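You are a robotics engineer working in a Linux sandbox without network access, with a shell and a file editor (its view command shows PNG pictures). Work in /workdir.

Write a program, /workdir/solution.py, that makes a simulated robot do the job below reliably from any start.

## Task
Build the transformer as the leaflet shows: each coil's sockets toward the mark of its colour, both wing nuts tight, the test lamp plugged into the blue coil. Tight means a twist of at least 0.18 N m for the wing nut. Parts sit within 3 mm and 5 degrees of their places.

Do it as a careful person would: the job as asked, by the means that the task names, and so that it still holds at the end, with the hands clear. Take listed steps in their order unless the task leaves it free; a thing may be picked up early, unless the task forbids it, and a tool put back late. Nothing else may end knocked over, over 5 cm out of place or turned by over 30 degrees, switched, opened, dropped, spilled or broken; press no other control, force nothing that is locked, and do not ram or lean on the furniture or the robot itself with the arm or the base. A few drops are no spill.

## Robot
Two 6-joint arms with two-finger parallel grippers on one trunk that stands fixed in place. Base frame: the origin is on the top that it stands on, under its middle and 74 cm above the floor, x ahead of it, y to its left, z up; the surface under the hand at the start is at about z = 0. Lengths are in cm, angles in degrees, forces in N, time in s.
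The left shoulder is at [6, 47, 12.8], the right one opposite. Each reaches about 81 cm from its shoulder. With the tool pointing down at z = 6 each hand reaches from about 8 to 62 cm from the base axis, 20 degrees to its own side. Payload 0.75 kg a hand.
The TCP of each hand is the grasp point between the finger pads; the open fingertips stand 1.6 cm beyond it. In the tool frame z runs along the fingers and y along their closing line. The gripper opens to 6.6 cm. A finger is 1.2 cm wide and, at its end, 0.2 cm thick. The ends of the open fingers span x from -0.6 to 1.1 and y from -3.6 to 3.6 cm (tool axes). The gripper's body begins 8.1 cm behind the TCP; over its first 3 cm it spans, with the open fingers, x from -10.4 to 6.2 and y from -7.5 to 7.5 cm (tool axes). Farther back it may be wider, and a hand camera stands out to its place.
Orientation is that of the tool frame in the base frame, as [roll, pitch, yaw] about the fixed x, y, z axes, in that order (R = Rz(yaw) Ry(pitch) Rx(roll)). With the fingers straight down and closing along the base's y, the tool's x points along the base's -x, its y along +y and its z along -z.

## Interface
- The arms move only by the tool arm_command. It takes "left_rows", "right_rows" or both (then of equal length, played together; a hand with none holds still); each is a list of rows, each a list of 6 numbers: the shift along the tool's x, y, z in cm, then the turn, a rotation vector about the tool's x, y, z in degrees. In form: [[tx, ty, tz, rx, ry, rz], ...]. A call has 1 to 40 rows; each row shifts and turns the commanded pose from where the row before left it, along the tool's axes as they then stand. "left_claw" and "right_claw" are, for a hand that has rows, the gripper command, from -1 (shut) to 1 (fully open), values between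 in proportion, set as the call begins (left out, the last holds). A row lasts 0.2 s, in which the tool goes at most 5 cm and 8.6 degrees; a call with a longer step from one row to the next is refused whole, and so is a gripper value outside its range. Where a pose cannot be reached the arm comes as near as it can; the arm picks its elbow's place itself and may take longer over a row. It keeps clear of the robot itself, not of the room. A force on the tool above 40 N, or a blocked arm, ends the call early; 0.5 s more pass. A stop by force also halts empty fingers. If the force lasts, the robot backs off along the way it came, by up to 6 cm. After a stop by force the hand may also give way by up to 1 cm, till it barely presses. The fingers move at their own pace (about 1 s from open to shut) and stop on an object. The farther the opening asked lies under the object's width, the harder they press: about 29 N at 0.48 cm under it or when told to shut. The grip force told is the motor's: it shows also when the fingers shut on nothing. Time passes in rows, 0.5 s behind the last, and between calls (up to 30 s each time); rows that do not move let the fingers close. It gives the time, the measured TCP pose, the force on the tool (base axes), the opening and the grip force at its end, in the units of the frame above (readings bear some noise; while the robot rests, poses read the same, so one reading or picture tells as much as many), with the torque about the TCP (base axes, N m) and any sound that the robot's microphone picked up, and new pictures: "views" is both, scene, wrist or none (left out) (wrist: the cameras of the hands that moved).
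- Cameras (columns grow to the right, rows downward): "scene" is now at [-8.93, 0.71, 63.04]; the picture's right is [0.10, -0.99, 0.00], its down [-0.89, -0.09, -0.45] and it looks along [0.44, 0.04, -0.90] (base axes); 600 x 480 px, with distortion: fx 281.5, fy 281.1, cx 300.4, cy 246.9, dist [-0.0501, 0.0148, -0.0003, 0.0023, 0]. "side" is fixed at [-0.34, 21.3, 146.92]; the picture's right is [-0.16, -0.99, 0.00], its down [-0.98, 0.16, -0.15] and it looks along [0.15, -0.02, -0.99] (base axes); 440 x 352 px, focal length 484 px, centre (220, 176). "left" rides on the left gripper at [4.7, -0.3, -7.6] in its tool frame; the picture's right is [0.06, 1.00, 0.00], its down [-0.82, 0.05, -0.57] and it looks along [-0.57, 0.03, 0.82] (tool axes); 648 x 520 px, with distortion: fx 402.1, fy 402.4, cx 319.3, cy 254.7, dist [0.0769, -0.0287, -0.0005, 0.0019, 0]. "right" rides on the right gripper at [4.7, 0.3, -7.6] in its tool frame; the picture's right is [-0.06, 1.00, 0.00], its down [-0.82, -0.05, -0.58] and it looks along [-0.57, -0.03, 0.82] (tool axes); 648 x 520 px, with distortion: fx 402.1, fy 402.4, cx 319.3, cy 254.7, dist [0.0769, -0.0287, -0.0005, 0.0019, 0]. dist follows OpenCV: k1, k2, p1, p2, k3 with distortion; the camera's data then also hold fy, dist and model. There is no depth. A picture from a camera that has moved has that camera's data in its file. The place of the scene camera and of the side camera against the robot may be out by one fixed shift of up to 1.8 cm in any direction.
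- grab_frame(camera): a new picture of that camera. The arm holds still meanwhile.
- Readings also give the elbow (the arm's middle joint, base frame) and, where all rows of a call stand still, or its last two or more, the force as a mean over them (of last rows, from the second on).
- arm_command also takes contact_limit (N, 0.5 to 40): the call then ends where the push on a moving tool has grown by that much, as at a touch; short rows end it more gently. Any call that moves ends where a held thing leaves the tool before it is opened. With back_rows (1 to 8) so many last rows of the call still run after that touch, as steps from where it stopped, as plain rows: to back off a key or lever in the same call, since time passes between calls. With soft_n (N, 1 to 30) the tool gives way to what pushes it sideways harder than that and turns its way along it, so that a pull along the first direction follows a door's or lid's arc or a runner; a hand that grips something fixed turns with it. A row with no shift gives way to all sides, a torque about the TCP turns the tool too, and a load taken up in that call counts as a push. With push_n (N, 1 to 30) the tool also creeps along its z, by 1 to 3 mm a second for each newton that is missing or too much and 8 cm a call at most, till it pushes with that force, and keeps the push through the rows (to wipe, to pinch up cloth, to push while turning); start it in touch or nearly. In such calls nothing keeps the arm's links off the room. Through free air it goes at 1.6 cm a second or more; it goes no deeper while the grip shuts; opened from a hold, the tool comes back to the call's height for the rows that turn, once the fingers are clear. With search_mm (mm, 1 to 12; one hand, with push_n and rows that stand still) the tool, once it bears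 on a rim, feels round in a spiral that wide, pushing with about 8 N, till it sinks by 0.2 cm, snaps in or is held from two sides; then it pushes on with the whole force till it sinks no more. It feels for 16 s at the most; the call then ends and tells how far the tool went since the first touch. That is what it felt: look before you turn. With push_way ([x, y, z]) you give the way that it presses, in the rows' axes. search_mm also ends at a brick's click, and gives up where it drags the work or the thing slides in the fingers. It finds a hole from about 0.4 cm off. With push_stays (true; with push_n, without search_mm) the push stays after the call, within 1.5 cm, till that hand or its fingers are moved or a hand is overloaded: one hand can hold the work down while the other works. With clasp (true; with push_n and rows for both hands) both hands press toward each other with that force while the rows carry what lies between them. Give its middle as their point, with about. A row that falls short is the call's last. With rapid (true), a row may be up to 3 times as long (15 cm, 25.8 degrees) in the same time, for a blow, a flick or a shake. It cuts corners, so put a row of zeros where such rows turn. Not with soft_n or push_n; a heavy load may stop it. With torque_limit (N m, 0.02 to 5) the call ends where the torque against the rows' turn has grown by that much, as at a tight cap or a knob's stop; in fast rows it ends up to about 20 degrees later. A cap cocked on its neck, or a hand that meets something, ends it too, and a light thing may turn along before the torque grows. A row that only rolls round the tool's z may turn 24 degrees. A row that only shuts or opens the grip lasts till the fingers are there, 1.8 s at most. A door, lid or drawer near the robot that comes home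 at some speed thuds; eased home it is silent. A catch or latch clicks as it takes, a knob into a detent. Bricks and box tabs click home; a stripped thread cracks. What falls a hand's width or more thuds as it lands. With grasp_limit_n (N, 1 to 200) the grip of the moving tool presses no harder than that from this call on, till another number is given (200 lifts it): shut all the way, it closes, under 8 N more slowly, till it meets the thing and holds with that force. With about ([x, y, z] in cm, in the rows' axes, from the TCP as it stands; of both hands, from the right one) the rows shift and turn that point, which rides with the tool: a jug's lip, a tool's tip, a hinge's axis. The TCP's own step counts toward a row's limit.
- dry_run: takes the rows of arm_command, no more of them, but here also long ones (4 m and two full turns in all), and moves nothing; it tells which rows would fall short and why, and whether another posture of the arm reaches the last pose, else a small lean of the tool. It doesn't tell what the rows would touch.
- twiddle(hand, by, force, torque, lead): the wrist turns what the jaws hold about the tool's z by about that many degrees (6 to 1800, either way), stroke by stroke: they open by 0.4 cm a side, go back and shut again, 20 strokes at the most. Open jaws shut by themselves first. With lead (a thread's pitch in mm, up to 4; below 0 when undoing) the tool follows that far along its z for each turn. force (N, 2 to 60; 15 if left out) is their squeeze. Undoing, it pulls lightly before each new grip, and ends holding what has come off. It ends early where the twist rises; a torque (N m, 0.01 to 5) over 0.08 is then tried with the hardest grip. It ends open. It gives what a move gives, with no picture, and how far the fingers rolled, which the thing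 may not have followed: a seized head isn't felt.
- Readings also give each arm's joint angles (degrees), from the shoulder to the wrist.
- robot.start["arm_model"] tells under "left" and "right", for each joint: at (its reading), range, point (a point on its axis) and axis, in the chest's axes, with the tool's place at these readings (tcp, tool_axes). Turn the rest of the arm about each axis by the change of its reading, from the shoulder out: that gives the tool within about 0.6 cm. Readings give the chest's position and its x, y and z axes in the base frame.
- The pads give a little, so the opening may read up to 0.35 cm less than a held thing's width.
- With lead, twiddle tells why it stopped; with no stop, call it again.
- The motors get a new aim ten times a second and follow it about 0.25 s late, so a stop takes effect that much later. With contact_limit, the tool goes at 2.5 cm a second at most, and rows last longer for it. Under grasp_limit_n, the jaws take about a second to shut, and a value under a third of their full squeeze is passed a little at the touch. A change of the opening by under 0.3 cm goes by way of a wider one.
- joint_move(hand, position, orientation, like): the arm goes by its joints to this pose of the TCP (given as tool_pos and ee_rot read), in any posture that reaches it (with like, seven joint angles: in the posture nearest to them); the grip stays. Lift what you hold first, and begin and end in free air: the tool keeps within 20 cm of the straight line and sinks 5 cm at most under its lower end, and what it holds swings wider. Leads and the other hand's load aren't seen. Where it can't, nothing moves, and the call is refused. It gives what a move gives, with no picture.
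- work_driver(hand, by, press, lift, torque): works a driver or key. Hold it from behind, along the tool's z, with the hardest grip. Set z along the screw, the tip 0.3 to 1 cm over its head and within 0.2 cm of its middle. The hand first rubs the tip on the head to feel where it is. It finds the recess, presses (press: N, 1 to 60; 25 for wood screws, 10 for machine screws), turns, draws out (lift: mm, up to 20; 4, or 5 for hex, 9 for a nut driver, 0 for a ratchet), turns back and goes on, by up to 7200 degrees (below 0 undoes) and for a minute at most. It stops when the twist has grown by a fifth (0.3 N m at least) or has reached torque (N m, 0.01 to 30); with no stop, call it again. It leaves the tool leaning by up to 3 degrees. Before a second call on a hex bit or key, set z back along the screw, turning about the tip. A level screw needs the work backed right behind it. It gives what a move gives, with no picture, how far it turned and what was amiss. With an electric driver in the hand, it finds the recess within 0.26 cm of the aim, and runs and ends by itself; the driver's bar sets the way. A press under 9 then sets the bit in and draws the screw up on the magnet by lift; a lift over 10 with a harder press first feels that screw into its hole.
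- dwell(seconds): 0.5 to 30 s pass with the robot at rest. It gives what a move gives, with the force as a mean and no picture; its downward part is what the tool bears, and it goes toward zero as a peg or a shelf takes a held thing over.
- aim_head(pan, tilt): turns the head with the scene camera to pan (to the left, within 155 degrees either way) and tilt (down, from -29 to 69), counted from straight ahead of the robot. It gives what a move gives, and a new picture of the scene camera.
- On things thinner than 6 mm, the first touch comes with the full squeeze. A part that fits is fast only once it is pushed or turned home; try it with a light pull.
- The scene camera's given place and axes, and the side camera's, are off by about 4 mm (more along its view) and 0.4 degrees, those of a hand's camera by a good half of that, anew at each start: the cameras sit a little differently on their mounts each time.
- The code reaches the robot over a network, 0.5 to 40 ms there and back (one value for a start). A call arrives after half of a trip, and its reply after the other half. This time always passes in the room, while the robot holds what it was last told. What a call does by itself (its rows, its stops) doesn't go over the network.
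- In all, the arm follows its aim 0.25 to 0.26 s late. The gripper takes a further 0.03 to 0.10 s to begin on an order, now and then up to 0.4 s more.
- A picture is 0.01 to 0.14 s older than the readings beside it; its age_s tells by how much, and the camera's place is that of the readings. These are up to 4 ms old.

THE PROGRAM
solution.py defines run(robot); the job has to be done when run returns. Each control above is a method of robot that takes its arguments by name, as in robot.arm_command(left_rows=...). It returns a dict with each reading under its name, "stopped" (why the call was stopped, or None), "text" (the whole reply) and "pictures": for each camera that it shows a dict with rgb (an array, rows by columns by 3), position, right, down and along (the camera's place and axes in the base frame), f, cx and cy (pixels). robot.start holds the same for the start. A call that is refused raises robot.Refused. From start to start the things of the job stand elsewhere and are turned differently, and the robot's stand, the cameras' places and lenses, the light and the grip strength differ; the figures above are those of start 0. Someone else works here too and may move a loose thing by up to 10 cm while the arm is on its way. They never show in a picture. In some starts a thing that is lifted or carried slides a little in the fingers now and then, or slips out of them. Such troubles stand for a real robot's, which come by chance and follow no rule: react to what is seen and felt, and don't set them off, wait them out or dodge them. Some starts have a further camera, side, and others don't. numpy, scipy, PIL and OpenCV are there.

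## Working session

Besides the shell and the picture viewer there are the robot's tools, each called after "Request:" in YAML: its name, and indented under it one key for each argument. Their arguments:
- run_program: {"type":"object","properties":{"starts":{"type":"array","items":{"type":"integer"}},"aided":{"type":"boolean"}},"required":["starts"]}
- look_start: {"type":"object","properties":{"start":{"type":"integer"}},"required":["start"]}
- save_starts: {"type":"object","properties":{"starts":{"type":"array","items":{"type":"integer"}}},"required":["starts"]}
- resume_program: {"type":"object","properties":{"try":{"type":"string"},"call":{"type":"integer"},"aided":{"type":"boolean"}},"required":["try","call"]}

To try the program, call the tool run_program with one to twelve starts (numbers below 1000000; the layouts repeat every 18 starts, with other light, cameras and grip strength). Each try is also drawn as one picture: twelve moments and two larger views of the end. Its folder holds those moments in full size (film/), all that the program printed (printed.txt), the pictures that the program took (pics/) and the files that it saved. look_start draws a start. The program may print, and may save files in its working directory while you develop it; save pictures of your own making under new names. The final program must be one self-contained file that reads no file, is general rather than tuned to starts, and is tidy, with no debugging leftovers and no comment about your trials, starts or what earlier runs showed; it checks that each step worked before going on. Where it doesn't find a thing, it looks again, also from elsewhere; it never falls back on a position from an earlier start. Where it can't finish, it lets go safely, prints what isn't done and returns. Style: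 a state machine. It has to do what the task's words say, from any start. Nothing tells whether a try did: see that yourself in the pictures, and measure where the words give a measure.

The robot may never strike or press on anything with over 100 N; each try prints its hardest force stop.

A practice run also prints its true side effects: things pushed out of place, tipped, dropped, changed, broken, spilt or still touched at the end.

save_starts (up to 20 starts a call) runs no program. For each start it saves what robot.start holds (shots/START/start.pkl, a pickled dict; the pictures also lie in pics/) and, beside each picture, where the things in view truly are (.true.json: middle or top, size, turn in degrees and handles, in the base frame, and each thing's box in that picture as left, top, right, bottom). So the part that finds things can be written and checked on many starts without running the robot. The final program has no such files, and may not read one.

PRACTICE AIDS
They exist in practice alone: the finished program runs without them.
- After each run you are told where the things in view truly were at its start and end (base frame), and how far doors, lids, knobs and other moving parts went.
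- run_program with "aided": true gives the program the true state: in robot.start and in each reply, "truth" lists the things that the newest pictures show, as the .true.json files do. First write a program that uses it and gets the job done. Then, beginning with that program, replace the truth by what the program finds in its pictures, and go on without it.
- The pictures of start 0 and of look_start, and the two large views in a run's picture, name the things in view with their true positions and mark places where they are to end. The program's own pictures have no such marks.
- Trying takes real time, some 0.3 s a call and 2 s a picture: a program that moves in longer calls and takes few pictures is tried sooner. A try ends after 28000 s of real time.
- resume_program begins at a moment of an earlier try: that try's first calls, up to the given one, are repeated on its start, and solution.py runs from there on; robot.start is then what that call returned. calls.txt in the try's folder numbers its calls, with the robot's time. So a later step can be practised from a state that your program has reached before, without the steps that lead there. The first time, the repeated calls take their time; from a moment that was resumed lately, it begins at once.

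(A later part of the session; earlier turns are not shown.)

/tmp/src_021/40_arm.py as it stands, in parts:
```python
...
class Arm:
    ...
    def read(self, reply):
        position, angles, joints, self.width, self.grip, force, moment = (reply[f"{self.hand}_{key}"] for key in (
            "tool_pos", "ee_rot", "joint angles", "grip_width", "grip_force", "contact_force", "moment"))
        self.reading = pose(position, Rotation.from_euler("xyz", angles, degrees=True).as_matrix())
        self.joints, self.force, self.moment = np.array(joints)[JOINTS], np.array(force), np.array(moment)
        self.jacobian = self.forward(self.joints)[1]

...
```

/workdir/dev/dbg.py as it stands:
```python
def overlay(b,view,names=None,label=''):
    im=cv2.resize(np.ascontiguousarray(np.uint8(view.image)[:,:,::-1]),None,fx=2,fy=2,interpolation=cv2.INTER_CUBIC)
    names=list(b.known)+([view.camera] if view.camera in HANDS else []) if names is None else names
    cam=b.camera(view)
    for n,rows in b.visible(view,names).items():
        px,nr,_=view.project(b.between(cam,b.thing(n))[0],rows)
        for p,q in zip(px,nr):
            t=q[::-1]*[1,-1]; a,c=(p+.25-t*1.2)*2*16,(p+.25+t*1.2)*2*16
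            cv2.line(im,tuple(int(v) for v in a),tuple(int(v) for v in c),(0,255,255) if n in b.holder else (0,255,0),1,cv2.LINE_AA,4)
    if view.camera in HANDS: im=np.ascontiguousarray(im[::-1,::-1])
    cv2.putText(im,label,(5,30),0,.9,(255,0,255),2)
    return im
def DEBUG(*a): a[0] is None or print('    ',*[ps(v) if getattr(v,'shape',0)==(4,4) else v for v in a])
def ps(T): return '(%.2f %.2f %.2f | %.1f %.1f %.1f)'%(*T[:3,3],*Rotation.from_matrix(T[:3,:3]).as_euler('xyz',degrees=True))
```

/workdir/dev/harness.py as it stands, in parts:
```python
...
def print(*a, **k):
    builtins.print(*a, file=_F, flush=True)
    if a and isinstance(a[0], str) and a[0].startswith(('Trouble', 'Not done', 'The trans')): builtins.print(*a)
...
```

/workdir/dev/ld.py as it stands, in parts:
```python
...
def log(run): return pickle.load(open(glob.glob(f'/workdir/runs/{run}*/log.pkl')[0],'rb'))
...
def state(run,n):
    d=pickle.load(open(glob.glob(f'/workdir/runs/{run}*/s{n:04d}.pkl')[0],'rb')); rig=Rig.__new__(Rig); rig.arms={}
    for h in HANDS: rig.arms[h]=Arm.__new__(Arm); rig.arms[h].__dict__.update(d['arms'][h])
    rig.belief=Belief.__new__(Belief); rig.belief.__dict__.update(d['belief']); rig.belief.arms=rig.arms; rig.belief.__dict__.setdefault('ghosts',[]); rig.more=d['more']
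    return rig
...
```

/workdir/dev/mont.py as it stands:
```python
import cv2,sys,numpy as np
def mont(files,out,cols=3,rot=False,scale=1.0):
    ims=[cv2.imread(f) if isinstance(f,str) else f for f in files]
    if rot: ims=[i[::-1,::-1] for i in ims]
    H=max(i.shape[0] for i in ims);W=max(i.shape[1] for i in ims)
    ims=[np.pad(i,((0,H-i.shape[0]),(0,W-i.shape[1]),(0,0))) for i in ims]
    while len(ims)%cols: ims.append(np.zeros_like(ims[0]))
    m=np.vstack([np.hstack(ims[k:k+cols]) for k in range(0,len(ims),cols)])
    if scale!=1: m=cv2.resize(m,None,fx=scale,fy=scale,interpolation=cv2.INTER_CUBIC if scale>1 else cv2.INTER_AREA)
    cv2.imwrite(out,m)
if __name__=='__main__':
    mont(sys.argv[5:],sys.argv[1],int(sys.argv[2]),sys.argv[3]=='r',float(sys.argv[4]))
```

```bash
cd /workdir; sed -n 596,665p runs/022_start2/dev.txt | cut -c1-230 | sed 's/arm_com //'; ls runs/022_start2/o04[0-1]*
```

```text
  #346 564s r p[23.67, -21.7, 5.16] F[1.2, 3.4, -2.2] M[-0.12, 0.01, 0.02] w3.29 g30 
     held {'second nut': array([ 0.74, 48.6 ])}
  #347 look right lamp holder 0.74/39 lamp 0.78/49 | second nut (0.02 0.01 1.91 | 179.2 1.5 1.3)
== STATE 347 carry second nut
   TRUE wing nut [26.6, 5.8, 13.2] -166.0 0 [12.2, 14.2]
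   TRUE wing nut [23.2, -21.2, 4.3] 177.0 0 [3.3, 5.4]
   TRUE core stand [25.4, -2.0, 7.2] -90.0 0 [1.0, 13.4]
== STATE 347 place second nut
  #348 568s r p[27.13, -10.13, 17.07] F[-0.3, 0.3, 2.4] M[-0.16, 0.02, 0.04] w3.29 g30 
     held {'second nut': array([ 0.79, 48.6 ])}
  #349 look right stand 0.51/9 lamp holder 0.86/15 blue coil 0.75/23 clamp bar 0.72/34 | second nut (-0.02 0.01 1.97 | 179.2 0.4 1.1)
  #350 570s r p[27.1, -10.25, 15.55] F[5.0, 8.4, 0.9] M[-0.11, 0.01, 0.0] w3.29 g30 
     held {'second nut': array([ 0.81, 48.6 ])}
  #351 look right lamp holder 0.87/10 blue coil 0.77/25 clamp bar 0.74/30 | second nut (-0.02 0.01 1.97 | 179.2 0.4 1.1)
     hover (-0.00 -0.01 1.39 | 0.4 0.2 0.1) [0.03 0.03 0.06 0.6  0.62 0.48]
  #352 571s r p[27.11, -10.22, 15.02] F[-1.2, -1.7, 0.6] M[-0.05, 0.04, -0.05] w3.29 g30 
     level (0.00 -0.02 0.85 | 1.0 0.4 0.1)
  #353 572s r p[27.13, -10.3, 14.66] F[3.3, 6.7, 5.4] M[-0.28, 0.14, -0.03] w3.29 g30 
     level (-0.06 -0.00 0.50 | 0.2 0.1 0.1)
  #354 573s r p[27.13, -10.3, 14.66] F[-2.5, -7.9, 9.6] M[0.15, -0.2, 0.05] w3.29 g31 
     level (-0.06 -0.00 0.50 | 0.2 0.0 -0.1)
     held {'second nut': array([ 0.79, 48.6 ])}
  #355 look right lamp holder 0.90/7 blue coil 0.78/25 clamp bar 0.73/21 | second nut (-0.03 0.01 1.96 | 179.2 0.8 1.1)
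     end (-0.05 -0.01 0.48 | 0.2 -0.4 -0.1)
   TRUE wing nut [26.6, 5.8, 13.2] -166.0 0 [12.2, 14.2]
   TRUE wing nut [26.6, -9.8, 13.8] -135.0 0 [12.8, 14.8]
   TRUE core stand [25.4, -2.0, 7.2] -90.0 0 [1.0, 13.4]
== STATE 355 screw second nut
  #356 575s r p[27.14, -10.28, 14.62] F[-3.6, -7.2, 10.3] M[0.15, 0.04, 0.07] w3.29 g30 
  #357 576s r p[27.18, -10.21, 14.0] F[0.0, -1.3, 1.7] M[-0.16, 0.03, 0.02] w4.79 g0 
  #358 578s r p[28.92, -10.38, 13.94] F[11.1, 9.1, -5.0] M[0.09, -0.26, -0.38] w4.63 g0 
     widened right ['stand'] [0.16 0.2  0.46]
  #359 look right stand 0.53/40 red coil 0.89/25 blue coil 0.67/76 clamp bar 0.79/21 core 0.45/5 yoke 0.20/10 first nut 0.56/52 second nut 0.45/66
   TRUE wing nut [26.8, 4.7, 13.2] -171.0 0 [12.2, 14.2]
   TRUE wing nut [25.2, -10.8, 13.8] -172.0 0 [12.8, 14.8]
     nut (0.02 -7.84 9.95 | -0.5 -0.4 -75.7) (-0.46 3.31 1.19 | -179.3 0.5 -26.8)
  #360 582s r p[25.93, -11.64, 14.51] F[3.9, 7.3, 0.2] M[0.1, -0.08, 0.04] w4.79 g0 
  #361 583s r p[25.97, -11.41, 14.63] F[-1.6, -0.8, -1.9] M[-0.15, 0.01, 0.0] w4.79 g0 
  #362 584s r p[25.37, -11.07, 14.63] F[-4.2, -0.3, 1.0] M[-0.1, 0.03, -0.02] w1.40 g30 
Trouble at the second nut: the second nut wasn't caught by the fingers.
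   TRUE wing nut [28.1, 3.7, 13.2] -177.0 0 [12.2, 14.2]
   TRUE wing nut [25.0, -11.6, 13.8] -102.0 0 [12.8, 14.9]
   TRUE core stand [25.3, -3.7, 7.2] -102.0 0 [1.0, 13.4]
== STATE 362 recover second nut
  #363 586s r p[25.93, -11.33, 14.68] F[-1.2, -0.5, -2.3] M[-0.15, 0.04, -0.02] w4.40 g0 
  #364 588s r p[25.95, -11.32, 19.47] F[0.7, 0.2, -3.8] M[0.09, -0.1, -0.01] w4.40 g0 
== STATE 364 survey second nut
  #365 589s l p[28.67, 24.72, 23.85] F[-3.4, 4.0, -2.1] M[0.08, 0.16, -0.01] w6.59 g0 
  #366 591s r p[29.19, -29.56, 24.1] F[5.2, 3.7, 2.5] M[0.09, -0.1, -0.01] w6.59 g0 
     widened scene ['stand'] [0.42 0.42 0.44]
  #369 look scene stand 0.60/203 lamp holder 0.55/34 red coil 0.53/130 blue coil 0.64/143 clamp bar 0.68/81 core 0.58/15 yoke 0.64/24 lamp 0.75/61 first nut 0.54/80
     widened right ['stand'] [0.46 0.51 0.5 ]
  #369 look right stand 0.51/118 lamp holder 0.59/43 red coil 0.68/104 blue coil 0.72/117 clamp bar 0.59/84 core 0.44/6 yoke 0.61/28 lamp 0.65/60 first nut 0.60/71
  #369 look left stand 0.77/187 lamp holder 0.62/20 red coil 0.80/121 blue coil 0.71/120 clamp bar 0.80/60 core 0.81/4 lamp 0.74/37 first nut 0.70/71
   TRUE wing nut [28.1, 3.7, 13.2] -177.0 0 [12.2, 14.2]
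   TRUE wing nut [25.0, -11.6, 13.8] -101.0 0 [12.8, 14.8]
     support {'stand': 0.38, 'lamp holder': 0.22, 'red coil': 0.67, 'blue coil': 0.77, 'clamp bar': 0.61, 'core': 0.04, 'yoke': 0.12, 'lamp': 0.81, 'first nut': 0.6} 
     cand second nut right 0.27 (25.18 -11.05 12.64 | 0.0 -1.5 -12.0) False
     cand second nut right 0.30 (25.18 -11.07 12.68 | 0.0 -1.5 -11.7) False
     cand second nut right 0.36 (25.18 -11.10 12.68 | -0.1 0.8 -3.2) False
== STATE 369 choose second nut
     grasp right (0.00 0.00 1.97 | 180.0 0.0 180.0) stand (0.00 -7.80 9.40 | 0.0 0.0 90.0)
== STATE 369 pick second nut
  #370 616s l p[28.82, 32.41, 24.22] F[4.0, -3.1, 2.7] M[-0.1, -0.09, 0.02] w6.59 g0 
  #371 619s r p[25.3, -11.87, 19.55] F[-3.0, -7.0, -2.7] M[0.0, 0.04, 0.01] w6.59 g0 
  #372 look right stand 0.60/7 lamp holder 0.82/31 red coil 0.75/79 blue coil 0.63/59 clamp bar 0.69/34 core 0.65/8 yoke 0.81/14 lamp 0.84/28 second nut 0.82/64
  #373 621s r p[25.43, -12.14, 15.16] F[0.3, 0.7, 2.0] M[-0.18, 0.01, -0.01] w5.00 g0 
  #374 look right stand 0.36/21 lamp holder 0.63/20 red coil 0.54/16 blue coil 0.61/37 clamp bar 0.62/26 core 0.54/4 yoke 0.72/9 lamp 0.81/8 second nut 0.81/62
  #375 624s r p[25.57, -12.06, 14.63] F[1.3, 2.1, 1.9] M[-0.14, 0.15, -0.04] w5.00 g0 
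  #376 625s r p[25.6, -12.09, 14.62] F[1.0, 1.1, 4.4] M[-0.01, 0.12, 0.03] w3.29 g30 
runs/022_start2/o0400r.jpg
runs/022_start2/o0405r.jpg
runs/022_start2/o0410r.jpg
runs/022_start2/o0415r.jpg
```

```bash
cd /workdir; python - <<'E'
exec(open('/workdir/dev/ld.py').read())
L=log('022_start2'); rig=state('022_start2',355); a=rig.arms['right']; print(a.limits)
for n,k,arg,r,cmd in L:
    if 348<=n<=362 and k=='arm_command':
        print(n,len(arg['right_rows']),np.round(np.sum(arg['right_rows'],0),2),r['right_joint angles'],r['right_tool_pos'],r['right_ee_rot'],'cmd',ps(cmd['right']))
E
python dev/mont.py /tmp/m.png 3 n 0.5 runs/022_start2/o0351r.jpg runs/022_start2/o0355r.jpg runs/022_start2/o0359r.jpg
```

```text
[[-175. -104.    2. -175. -105. -175.]
 [ 175.   70.  178.  175.  126.  175.]]
348 11 [  9.29   6.09 -11.66   0.18  -2.73 -47.26] [61.6, 15.5, 0.0, 80.4, -3.1, 87.2, 110.0] [27.13, -10.13, 17.07] [-178.0, 4.0, 131.8] cmd (27.21 -10.18 16.34 | -177.1 4.5 131.7)
350 3 [-0.08 -0.22  0.35 -1.22  1.61 -0.13] [61.2, 15.5, 0.0, 83.3, -2.3, 84.1, 109.5] [27.1, -10.25, 15.55] [-177.9, 3.2, 132.0] cmd (27.11 -10.41 16.01 | -178.3 2.8 131.8)
352 2 [ 0.17  0.25  1.48  1.72 -0.81  0.1 ] [61.2, 16.3, 0.0, 83.3, -2.3, 84.1, 109.5] [27.11, -10.22, 15.02] [-177.3, 3.4, 132.1] cmd (27.20 -10.19 14.51 | -176.6 3.7 131.7)
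353 2 [-0.05 -0.18  0.01 -1.55  0.56  0.02] [61.2, 15.6, 0.0, 84.9, -2.3, 82.2, 109.5] [27.13, -10.3, 14.66] [-178.1, 3.1, 132.1] cmd (27.10 -10.35 14.52 | -178.1 3.1 131.7)
354 2 [ 0.14  0.16  1.13  1.74 -0.33  0.03] [61.1, 15.7, 0.0, 84.9, -2.2, 82.3, 109.5] [27.13, -10.3, 14.66] [-178.1, 3.0, 131.9] cmd (27.14 -10.21 13.38 | -176.4 3.4 131.7)
356 6 [ 0.   0.   0.   0.  -0.  59.5] [61.1, 15.8, 0.0, 84.7, -2.1, 82.4, 168.7] [27.14, -10.28, 14.62] [178.5, 3.4, 72.7] cmd (27.14 -10.21 13.38 | 178.9 4.8 72.0)
357 2 [0. 0. 0. 0. 0. 0.] [61.1, 16.6, 0.0, 84.7, -2.1, 82.3, 169.1] [27.18, -10.21, 14.0] [178.6, 4.0, 72.3] cmd (27.14 -10.21 13.38 | 178.9 4.8 72.0)
358 9 [   0.    0.    0.   -0.    0. -180.] [59.3, 16.9, 0.0, 84.4, -2.8, 80.5, -7.9] [28.92, -10.38, 13.94] [-177.5, -2.2, -112.4] cmd (27.14 -10.21 13.38 | -178.9 -4.8 -108.0)
360 7 [  1.53   1.07  -1.44   1.25  -2.54 -21.06] [61.9, 11.8, 0.0, 90.7, -2.8, 79.4, -30.5] [25.93, -11.64, 14.51] [-178.7, -3.0, -87.0] cmd (25.75 -11.63 14.83 | -178.6 -3.0 -86.8)
361 2 [-0.56 -0.37 -0.18  0.23 -1.41 -2.17] [62.0, 11.8, 0.0, 90.5, -2.6, 79.1, -32.9] [25.97, -11.41, 14.63] [-178.6, -2.5, -84.7] cmd (26.08 -11.05 14.99 | -178.4 -1.6 -84.6)
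362 3 [0. 0. 0. 0. 0. 0.] [62.8, 11.7, 0.0, 90.5, -2.2, 79.1, -32.6] [25.37, -11.07, 14.63] [-178.9, -2.2, -84.2] cmd (26.08 -11.05 14.99 | -178.4 -1.6 -84.6)
```

View /tmp/m.png

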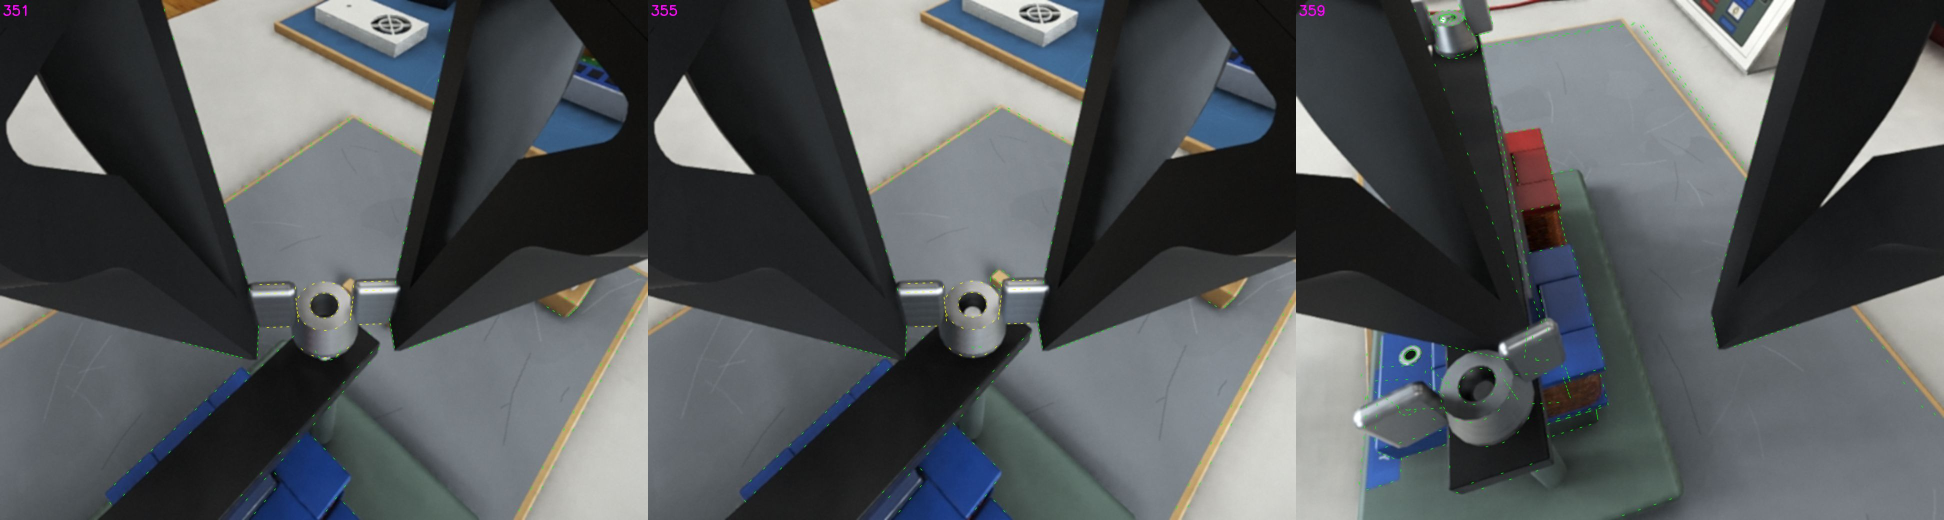

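```bash
cd /workdir; wc -l src/*.py; cat src/00_head.py src/10_shapes.py
```

```text
  105 src/00_head.py
  302 src/10_shapes.py
  115 src/20_view.py
  396 src/30_belief.py
  219 src/40_arm.py
  183 src/50_plan.py
  207 src/60_hand.py
  314 src/70_job.py
 1841 total
"""Builds the demountable transformer: core, coils, yoke, clamp bar, wing nuts, test lamp.

Every part has an edge model. Each picture is fitted with these models and refines one common estimate
of the parts' poses, the cameras' mounts and the arms' errors. A state machine picks each part, checks
it in the hand, sets it in by small felt steps and checks its seat. Units: cm, degrees, N.
"""
import collections
import contextlib
import itertools

import cv2
import numpy as np
from scipy.spatial.transform import Rotation

# ------------------------------------------------------------------------------------------ geometry

X, Y, Z = np.eye(3)
DOWN = np.diag([-1.0, 1.0, -1.0])
CORNERS = np.array(list(itertools.product((0, 1), repeat=3)))


def rot(axis, degrees=1.0):
    return cv2.Rodrigues(np.radians(np.asarray(axis, float) * degrees))[0]


def rotvec(R):
    return Rotation.from_matrix(R).as_rotvec(degrees=True)


def pose(p=(0, 0, 0), R=np.eye(3)):
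    T = np.eye(4)
    T[:3, :3], T[:3, 3] = R, p
    return T


def turned(yaw):
    return pose(R=rot(Z, yaw))


def inv(T):
    return pose(-T[:3, :3].T @ T[:3, 3], T[:3, :3].T)


def apply(T, points):
    return np.asarray(points, float) @ T[:3, :3].T + T[:3, 3]


def norm(v):
    return np.linalg.norm(v, axis=-1)


def unit(v):
    return v / np.maximum(norm(v), 1e-9)[..., None]


def wrap(degrees, period=360):
    return (degrees + period / 2) % period - period / 2


def yaw_of(T):
    return np.degrees(np.arctan2(T[1, 0] - T[0, 1], T[0, 0] + T[1, 1]))


def tilt_of(T):
    return np.degrees(np.arccos(np.clip(T[2, 2], -1, 1)))


def nudged(T, step):
    """T shifted by step[:3] and turned about its own origin by step[3:], both in the outer axes."""
    return pose(T[:3, 3] + step[:3], rot(step[3:]) @ T[:3, :3])


def gap(A, B):
    """The step that takes pose B to pose A."""
    return np.r_[A[:3, 3] - B[:3, 3], rotvec(A[:3, :3] @ B[:3, :3].T)]


def shifted(T, shift):
    return pose(T[:3, 3] + shift, T[:3, :3])


def raised(T, height):
    return shifted(T, height * Z)


def lever(offset):
    """Maps a step of a rigid body about one point to the same step about a point that far off."""
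    x, y, z = np.radians(offset)
    M = np.eye(6)
    M[:3, 3:] = [[0, z, -y], [-z, 0, x], [y, -x, 0]]
    return M


def both(R):
    """Turns both halves of a step."""
    M = np.zeros((6, 6))
    M[:3, :3] = M[3:, 3:] = R[:3, :3]
    return M


def spread(shift, turn):
    """Standard deviations of a step, from one number or three for each half."""
    return np.r_[np.ones(3) * shift, np.ones(3) * turn]


# -------------------------------------------------------------------------------------------- models

CONVEX, CONCAVE, SMOOTH, FLANK = range(4)
RED, BLUE, DARK, BRIGHT = range(4)


class Shape:
    """A thing as short pieces of its edges, spots of its colour, and the boxes that it fills."""

    def __init__(self, spacing=0.45, symmetric=True):
        self.spacing, self.symmetric = spacing, symmetric
        self.pieces, self.spots, self.boxes = [], [], []

    def piece(self, point, along, face1, face2, bevel=0.0, weight=1.0, sign=0, kind=CONVEX):
        self.pieces.append(np.r_[point, along, face1, face2, bevel, weight, sign, kind])

    def line(self, a, b, face1, face2, bevel=0.0, weight=1.0, sign=0, kind=CONVEX):
        length = norm(b - a)
        count, margin = max(1, round(length / self.spacing)), min(0.3, (0.1 + bevel) / length)
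        for t in margin + (1 - 2 * margin) * (np.arange(count) + 0.5) / count:
            self.piece(a + t * (b - a), (b - a) / length, face1, face2, bevel, weight, sign, kind)

    def solid(self, lo, hi):
        self.boxes.append([np.minimum(lo, hi), np.maximum(lo, hi)])

    def prism(self, outline, axis, start, end, bevel=0.04, weight=1.0, foot=0.5):
        """A counterclockwise outline drawn out along an axis; foot weighs the edges that it stands on."""
        w, u, v = np.roll(np.eye(3), -axis, 0)
        corners = [a * u + b * v for a, b in outline]
        following = corners[1:] + corners[:1]
        sides = [unit(np.cross(q - p, w)) for p, q in zip(corners, following)]
        for i, (p, q) in enumerate(zip(corners, following)):
            for level, cap in ((start, -w), (end, w)):
                low = min(cap[2], sides[i][2]) < -0.5
                self.line(p + level * w, q + level * w, sides[i], cap, bevel, weight * (foot if low else 1))
            ridge = (p + start * w, p + end * w, sides[i - 1], sides[i])
            if np.cross(sides[i - 1], sides[i]) @ w > 0:
                self.line(*ridge, bevel, weight)
            else:
                self.line(*ridge, 0, 0.3 * weight, kind=CONCAVE)

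    def block(self, lo, hi, bevel=0.04, weight=1.0, foot=0.5):
        self.solid(lo, hi)
        (x0, y0, z0), (x1, y1, z1) = self.boxes[-1]
        self.prism([(x0, y0), (x1, y0), (x1, y1), (x0, y1)], 2, z0, z1, bevel, weight, foot)

    def patch(self, centre, u, v, weight=1.0, sign=0):
        """A flat rectangle with half sides u and v; sign is 1 if it is darker than its ground, -1 if lighter."""
        corners = np.array(centre) + [-u - v, u - v, u + v, v - u]
        face = unit(np.cross(u, v))
        for a, b in zip(corners, np.roll(corners, -1, 0)):
            self.line(a, b, face, face, 0, weight, sign)

    def ring(self, centre, radius, sign=0, weight=1.0, count=12, face=Z, rim=False):
        """A level circle: a drawn one or a hole, or the rim of a cylinder."""
        for angle in np.arange(count) * 2 * np.pi / count:
            out = np.array([np.cos(angle), np.sin(angle), 0])
            self.piece(centre + radius * out, np.cross(face, out), face, out if rim else face, 0, weight, sign)

    def rod(self, y, z0, z1, r0, r1=None, spacing=None, weight=1.0):
        """The two flanks of an upright cylinder or cone."""
        r1 = r1 or r0
        count = max(1, round((z1 - z0) / (spacing or self.spacing)))
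        for t, way in itertools.product((np.arange(count) + 0.5) / count, (1, -1)):
            self.piece([0, y, z0 + t * (z1 - z0)], way * Z, way * (r1 - r0) / (z1 - z0) * X, Z,
                       r0 + t * (r1 - r0), weight, kind=FLANK)
        r = 0.85 * min(r0, r1)
        self.solid([-r, y - r, z0], [r, y + r, z1])

    def bulb(self, profile, weight):
        """A round body on the z axis, from pairs of level and radius, that shows by its outline alone."""
        slopes = [(r1 - r0) / (z1 - z0) for (z0, r0), (z1, r1) in zip(profile, profile[1:])]
        for (z0, r0), (z1, r1), below, above in zip(profile, profile[1:], slopes, slopes[1:] + [-99]):
            self.rod(0, z0, z1, r0, r1)
            for out in (rot(Z, angle) @ X for angle in range(0, 360, 15)):
                self.piece(z1 * Z + r1 * out, np.cross(Z, out), unit(out - below * Z), unit(out - above * Z),
                           weight=weight, kind=SMOOTH)

    def paint(self, colour, xs, ys, z):
        self.spots += [[x, y, z, colour] for x in xs for y in ys]

    def done(self):
        self.pieces, self.spots = np.array(self.pieces), np.array(self.spots, float).reshape(-1, 4)
        self.boxes = np.array(self.boxes, float).reshape(-1, 2, 3)
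        self.points = self.pieces[:, :3]
        self.lo, self.hi = self.boxes[:, 0].min(0), self.boxes[:, 1].max(0)
        self.middle, self.radius = (self.lo + self.hi) / 2, norm(self.points[:, :2]).max()
        self.frame, self.weight = frame_points(self.boxes), self.edges(np.array([10, 10, 30]))[:, 6].sum()
        return self

    def edges(self, eye):
        """Rows of point, direction, weight and sign for the edge pieces that an eye can see."""
        point, along, face1, face2 = (self.pieces[:, i:i + 3] for i in (0, 3, 6, 9))
        bevel, weight, sign, kind = self.pieces[:, 12:].T
        view = unit(eye - point)
        less, more = np.sort([(face1 * view).sum(1), (face2 * view).sum(1)], 0)
        across, outward = unit(np.cross(along, view)), face1 + face2
        skyline, flank = less < 0.03, kind == FLANK
        bulge = np.where(skyline[:, None], across * np.sign((across * outward).sum(1))[:, None], unit(outward))
        lean = face1[:, :1] * along[:, 2:] * view[:, 2:] / np.maximum(norm(view[:, :2]), 1e-6)[:, None]
        radial = lean * unit(view * [1, 1, 0]) + np.sqrt(np.maximum(1 - lean ** 2, 0)) * across
        point = point + bevel[:, None] * np.where(flank[:, None], radial, bulge - outward)
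        along = np.where(flank[:, None], unit(along + radial * face1[:, :1]), along)
        crease = ~flank & ~skyline & ((face1 * face2).sum(1) < 0.9)
        weight = weight * np.where(crease, np.where(bevel > 0.12, 0.1, 0.5), 1)
        shown = np.choose(kind.astype(int), [more > 0.12, less > 0.1, skyline & (more > 0), np.abs(lean[:, 0]) < 1])
        shown &= (np.abs((along * view).sum(1)) < 0.97) & (weight > 0)
        rows = np.c_[point, along, weight, sign][shown]
        return rows[~hidden(self.boxes, eye, rows[:, :3])]


def hidden(boxes, eye, points, margin=-0.03):
    """Which points lie behind the boxes for an eye."""
    ray = (points - eye + 1e-9)[:, None]
    t0, t1 = (boxes[:, 0] - margin - eye) / ray, (boxes[:, 1] + margin - eye) / ray
    enter, leave = np.minimum(t0, t1).max(2), np.maximum(t0, t1).min(2)
    return ((enter < leave) & (leave > 0) & (enter < 1 - 0.1 / norm(ray))).any(1)


def distance(boxes, points):
    """How far the nearest of the points is from the boxes; below zero inside one."""
    outside = np.maximum(boxes[:, 0] - points[:, None], points[:, None] - boxes[:, 1])
    return (norm(np.maximum(outside, 0)) + np.minimum(outside.max(2), 0)).min(initial=99.0)


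def frame_points(boxes, spacing=1.0):
    """Points along the boxes' edges."""
    found = []
    for (lo, hi), axis in itertools.product(boxes, range(3)):
        ticks = [np.linspace(a, b, 2 + (i == axis) * int((b - a) / spacing)) for i, (a, b) in enumerate(zip(lo, hi))]
        found += itertools.product(*ticks)
    return np.unique(found, axis=0)


# The kit's measures. A part's origin is under its middle; built in, its x points away from the marks.
BOARD_TOP, PLATE_TOP = 1.0, 2.8
LIMB, POST, MARK = 3.7, 7.8, np.array([-6.65, 3.7, 0])
CORE_HEIGHT, BAR_LEVEL, BAR_THICKNESS, STUD_TOP = 6.6, 8.6, 0.8, 10.6
SOCKETS = np.array([-4.19, 0, 1.7])
PIN, PIN_LENGTH = 0.95, 1.35


def board_shape():
    s = Shape(1.2)
    s.block([-13, -30, -1], [13, 30, 0], 0.15, 0.3, 0.3)
    s.patch([0, 0, 0], 12.61 * X, 29.61 * Y, 0.7, 1)
    return s.done()


def stand_shape():
    s = Shape(0.7, symmetric=False)
    s.block([-7.5, -10, -1.5], [5, 10, 0], 0.3, 0.5, 0)
    s.spacing = 0.45
    for k in (1, -1):
        s.block([-2.18, k * 4.77, 0], [2.18, k * 6.38, 1.99], 0.08, 1, 0.3)
        s.block([k * 1.07, -4.85, 0], [k * 1.62, 4.85, 0.74], 0.05, 0.7, 0.3)
        s.rod(k * POST, 0.3, 8.56, 0.515)
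        s.rod(k * POST, 8.56, STUD_TOP - 0.15, 0.29, spacing=0.3)
        s.ring([0, k * POST, 8.56], 0.515, weight=0.5, rim=True)
        s.ring([0, k * POST, STUD_TOP + 0.02], 0.22, weight=0.5, count=8, rim=True)
        s.patch(MARK * [1, k, 1], 0.755 * X, 2.505 * Y, 2)
    return s.done()


def core_shape():
    s, h = Shape(), CORE_HEIGHT
    s.prism([(-4.7, 0), (4.7, 0), (4.7, h), (2.7, h), (2.7, 1.98), (-2.7, 1.98), (-2.7, h), (-4.7, h)], 0, -1, 1)
    s.solid([-1, -4.7, 0], [1, 4.7, 2])
    for k in (1, -1):
        s.solid([-1, k * LIMB - 1, 0], [1, k * LIMB + 1, h])
        s.rod(k * LIMB, h, h + 0.35, 0.245, spacing=0.15)
    return s.done()


def coil_shape(colour):
    s = Shape(symmetric=False)
    s.block([-2.6, -2.6, 3.9], [2.6, 2.6, 4.19], foot=0)
    s.block([-2.6, -2.6, 0], [2.6, 2.6, 0.3], weight=0.3, foot=1)
    s.solid([-2.4, -2.4, 0], [2.4, 2.4, 4.1])
    s.patch([0, 0, 4.19], 1.075 * X, 1.075 * Y, 1, 1)
    s.block([-5.29, -2.19, 0], [-2.4, 2.19, 1.7], 0.08)
    s.patch([-5.29, 0, 0.79], -1.81 * Y, 0.565 * Z, 1, -1)
    for k in (1, -1):
        s.ring(SOCKETS + k * PIN * Y, 0.2, 1)
        s.ring(SOCKETS + k * PIN * Y, 0.37, -1)
    s.paint(colour, (-1.8, 1.8), (-1.8, 0, 1.8), 4.2)
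    s.paint(colour, (-4.8,), (-1.7, 0, 1.7), 1.7)
    return s.done()


def yoke_shape():
    s = Shape()
    s.block([-1, -4.7, 0], [1, 4.7, 2])
    for k, way in itertools.product((1, -1), repeat=2):
        s.ring([0, k * LIMB, 1 + way], 0.295, 1, 1.5, face=way * Z)
    return s.done()


def bar_shape():
    s = Shape(0.6)
    s.block([-1, -9, 0], [1, 9, BAR_THICKNESS])
    for k in (1, -1):
        s.ring([0, k * POST, BAR_THICKNESS], 0.355, weight=1.5)
    s.paint(DARK, (0,), np.linspace(-8, 8, 9), BAR_THICKNESS)
    return s.done()


def nut_shape():
    s = Shape(0.3)
    s.rod(0, 0, 1.19, 0.81, 0.65)
    s.ring([0, 0, 0.03], 0.81, weight=0.4, count=16, face=-Z, rim=True)
    s.ring([0, 0, 1.19], 0.65, count=16, rim=True)
    s.ring([0, 0, 1.19], 0.335, weight=1.5)
    for k in (1, -1):
        s.block([-0.15, k * 0.6, 0.35], [0.15, k * 1.7, 2.02], 0.125, foot=1)
    s.paint(BRIGHT, (0,), (-1.4, -0.9, 0.9, 1.4), 2)
    return s.done()


def lamp_shape():
    s = Shape(0.35)
    s.prism([(-0.86, -1.8), (0.86, -1.8), (0.86, 1.8), (-0.86, 1.8)], 2, 0, 1.81, 0.19, foot=1)
    s.solid([-0.82, -1.76, 0.04], [0.82, 1.76, 1.77])
    s.rod(0, 1.81, 2.34, 0.5, spacing=0.2)
    s.ring([0, 0, 1.81], 0.5, count=20, face=-Z, rim=True)
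    s.bulb([(2.34, 0.4), (2.77, 0.575), (3.18, 0.583), (3.6, 0.3)], 0.5)
    for k in (1, -1):
        s.rod(k * PIN, 0.2 - PIN_LENGTH, 0, 0.16, weight=0.4)
    s.paint(BRIGHT, (-0.4, 0.4), (-1.3, -0.8, 0.8, 1.3), 1.8)
    return s.done()


def rests_shape():
    s = Shape()
    for y in (5, -5):
        s.block([-2, y - 0.4, -0.8], [2, y + 0.4, 0])
    return s.done()


def holder_shape():
    s = Shape()
    s.block([-1.5, -2.5, -1.65], [1.5, 2.5, -0.05], 0.1)
    for k in (1, -1):
        s.ring([0, k * PIN, -0.05], 0.24, 1, 1.5)
    return s.done()


SHAPES = {"stand": stand_shape(), "board": board_shape(), "bar rests": rests_shape(), "lamp holder": holder_shape(),
          "red coil": coil_shape(RED), "blue coil": coil_shape(BLUE), "clamp bar": bar_shape(), "core": core_shape(),
          "yoke": yoke_shape(), "lamp": lamp_shape(), "first nut": nut_shape(), "second nut": nut_shape()}
NUTS = ("first nut", "second nut")
PARTS = ("red coil", "blue coil", "clamp bar", "core", "yoke", "lamp", *NUTS)
FIXTURES = {"clamp bar": "bar rests", "lamp": "lamp holder"}
SCENERY = ("board", "bar rests")

# How each kind of part may lie once it has fallen over; the nearer to being set up again, the earlier.
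# A nut that is let go at its first slant rights itself.
TOPPLED = {"core": [rot(Y, 90)], "bar": [], "yoke": [rot(X, 90), rot(Y, 90)],
           "coil": [rot(X, 90), rot(X, -90), rot(Y, 90), rot(Y, 180)],
           "nut": [rot(Y, 34), rot(Y, 90), rot(Y, 124), rot(Y, 180)],
           "lamp": [rot(Y, 90), rot(X, 90), rot(X, 130)]}


def kind_of(name):
    return name.split()[-1]


def attitudes(name):
    """The poses in which a part lies on level ground, with its middle over the origin. The lamp can't stand."""
    shape, turns = SHAPES[name], [np.eye(3)] * (name != "lamp") + TOPPLED[kind_of(name)]
    return [pose([*(-R @ shape.middle)[:2], -(np.r_[shape.frame, shape.points] @ R[2]).min()], R) for R in turns]


def finger_outline(width, side):
    """A finger's outline as the hand's camera sees it, in the tool frame: down the back, up the front."""
    corners = np.array([[-3.03, 0.79, -6.45], [-0.138, 0, 1.617], [0.863, 0, 1.617], [0.863, 0.15, 1.617],
                        [1.775, 2.189, -3.0]])
    return (corners + width / 2 * Y) * [1, side, 1]


def finger_edges(width):
    """Edge rows (as Shape.edges gives them) of both fingers."""
    rows = []
    for side in (1, -1):
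        top, back, front, outer, base = finger_outline(width, side)
        for a, b, count in ((top, back, 18), (back, front, 6), (outer, (outer + base) / 2, 12)):
            for t in np.linspace(0.15, 0.88, count):
                rows.append(np.r_[a + t * (b - a), -side * unit(b - a), 1, 1])
    return np.array(rows)


def hand_boxes(width):
    """The room that a hand takes up, in the tool frame."""
    boxes = [[[-3.5, -7.5, -20], [3.5, 7.5, -8.1]], [[-10.4, -2.5, -14], [-3.5, 2.5, -8.1]],
             [[3.5, -1.5, -12], [6.2, 1.5, -7.3]]]
    for z0, z1, x0, x1, thick in ((0.8, 1.6, -0.45, 1.05, 0.5), (0, 0.8, -0.7, 1.2, 0.9), (-2, 0, -1.45, 1.6, 1.75),
                                  (-4.5, -2, -2.3, 2.1, 2.4), (-8.1, -4.5, -3.3, 3.0, 2.6)):
        boxes += [[[x0, width / 2, z0], [x1, width / 2 + thick, z1]],
                  [[x0, -width / 2 - thick, z0], [x1, -width / 2, z1]]]
    return np.array(boxes)
```

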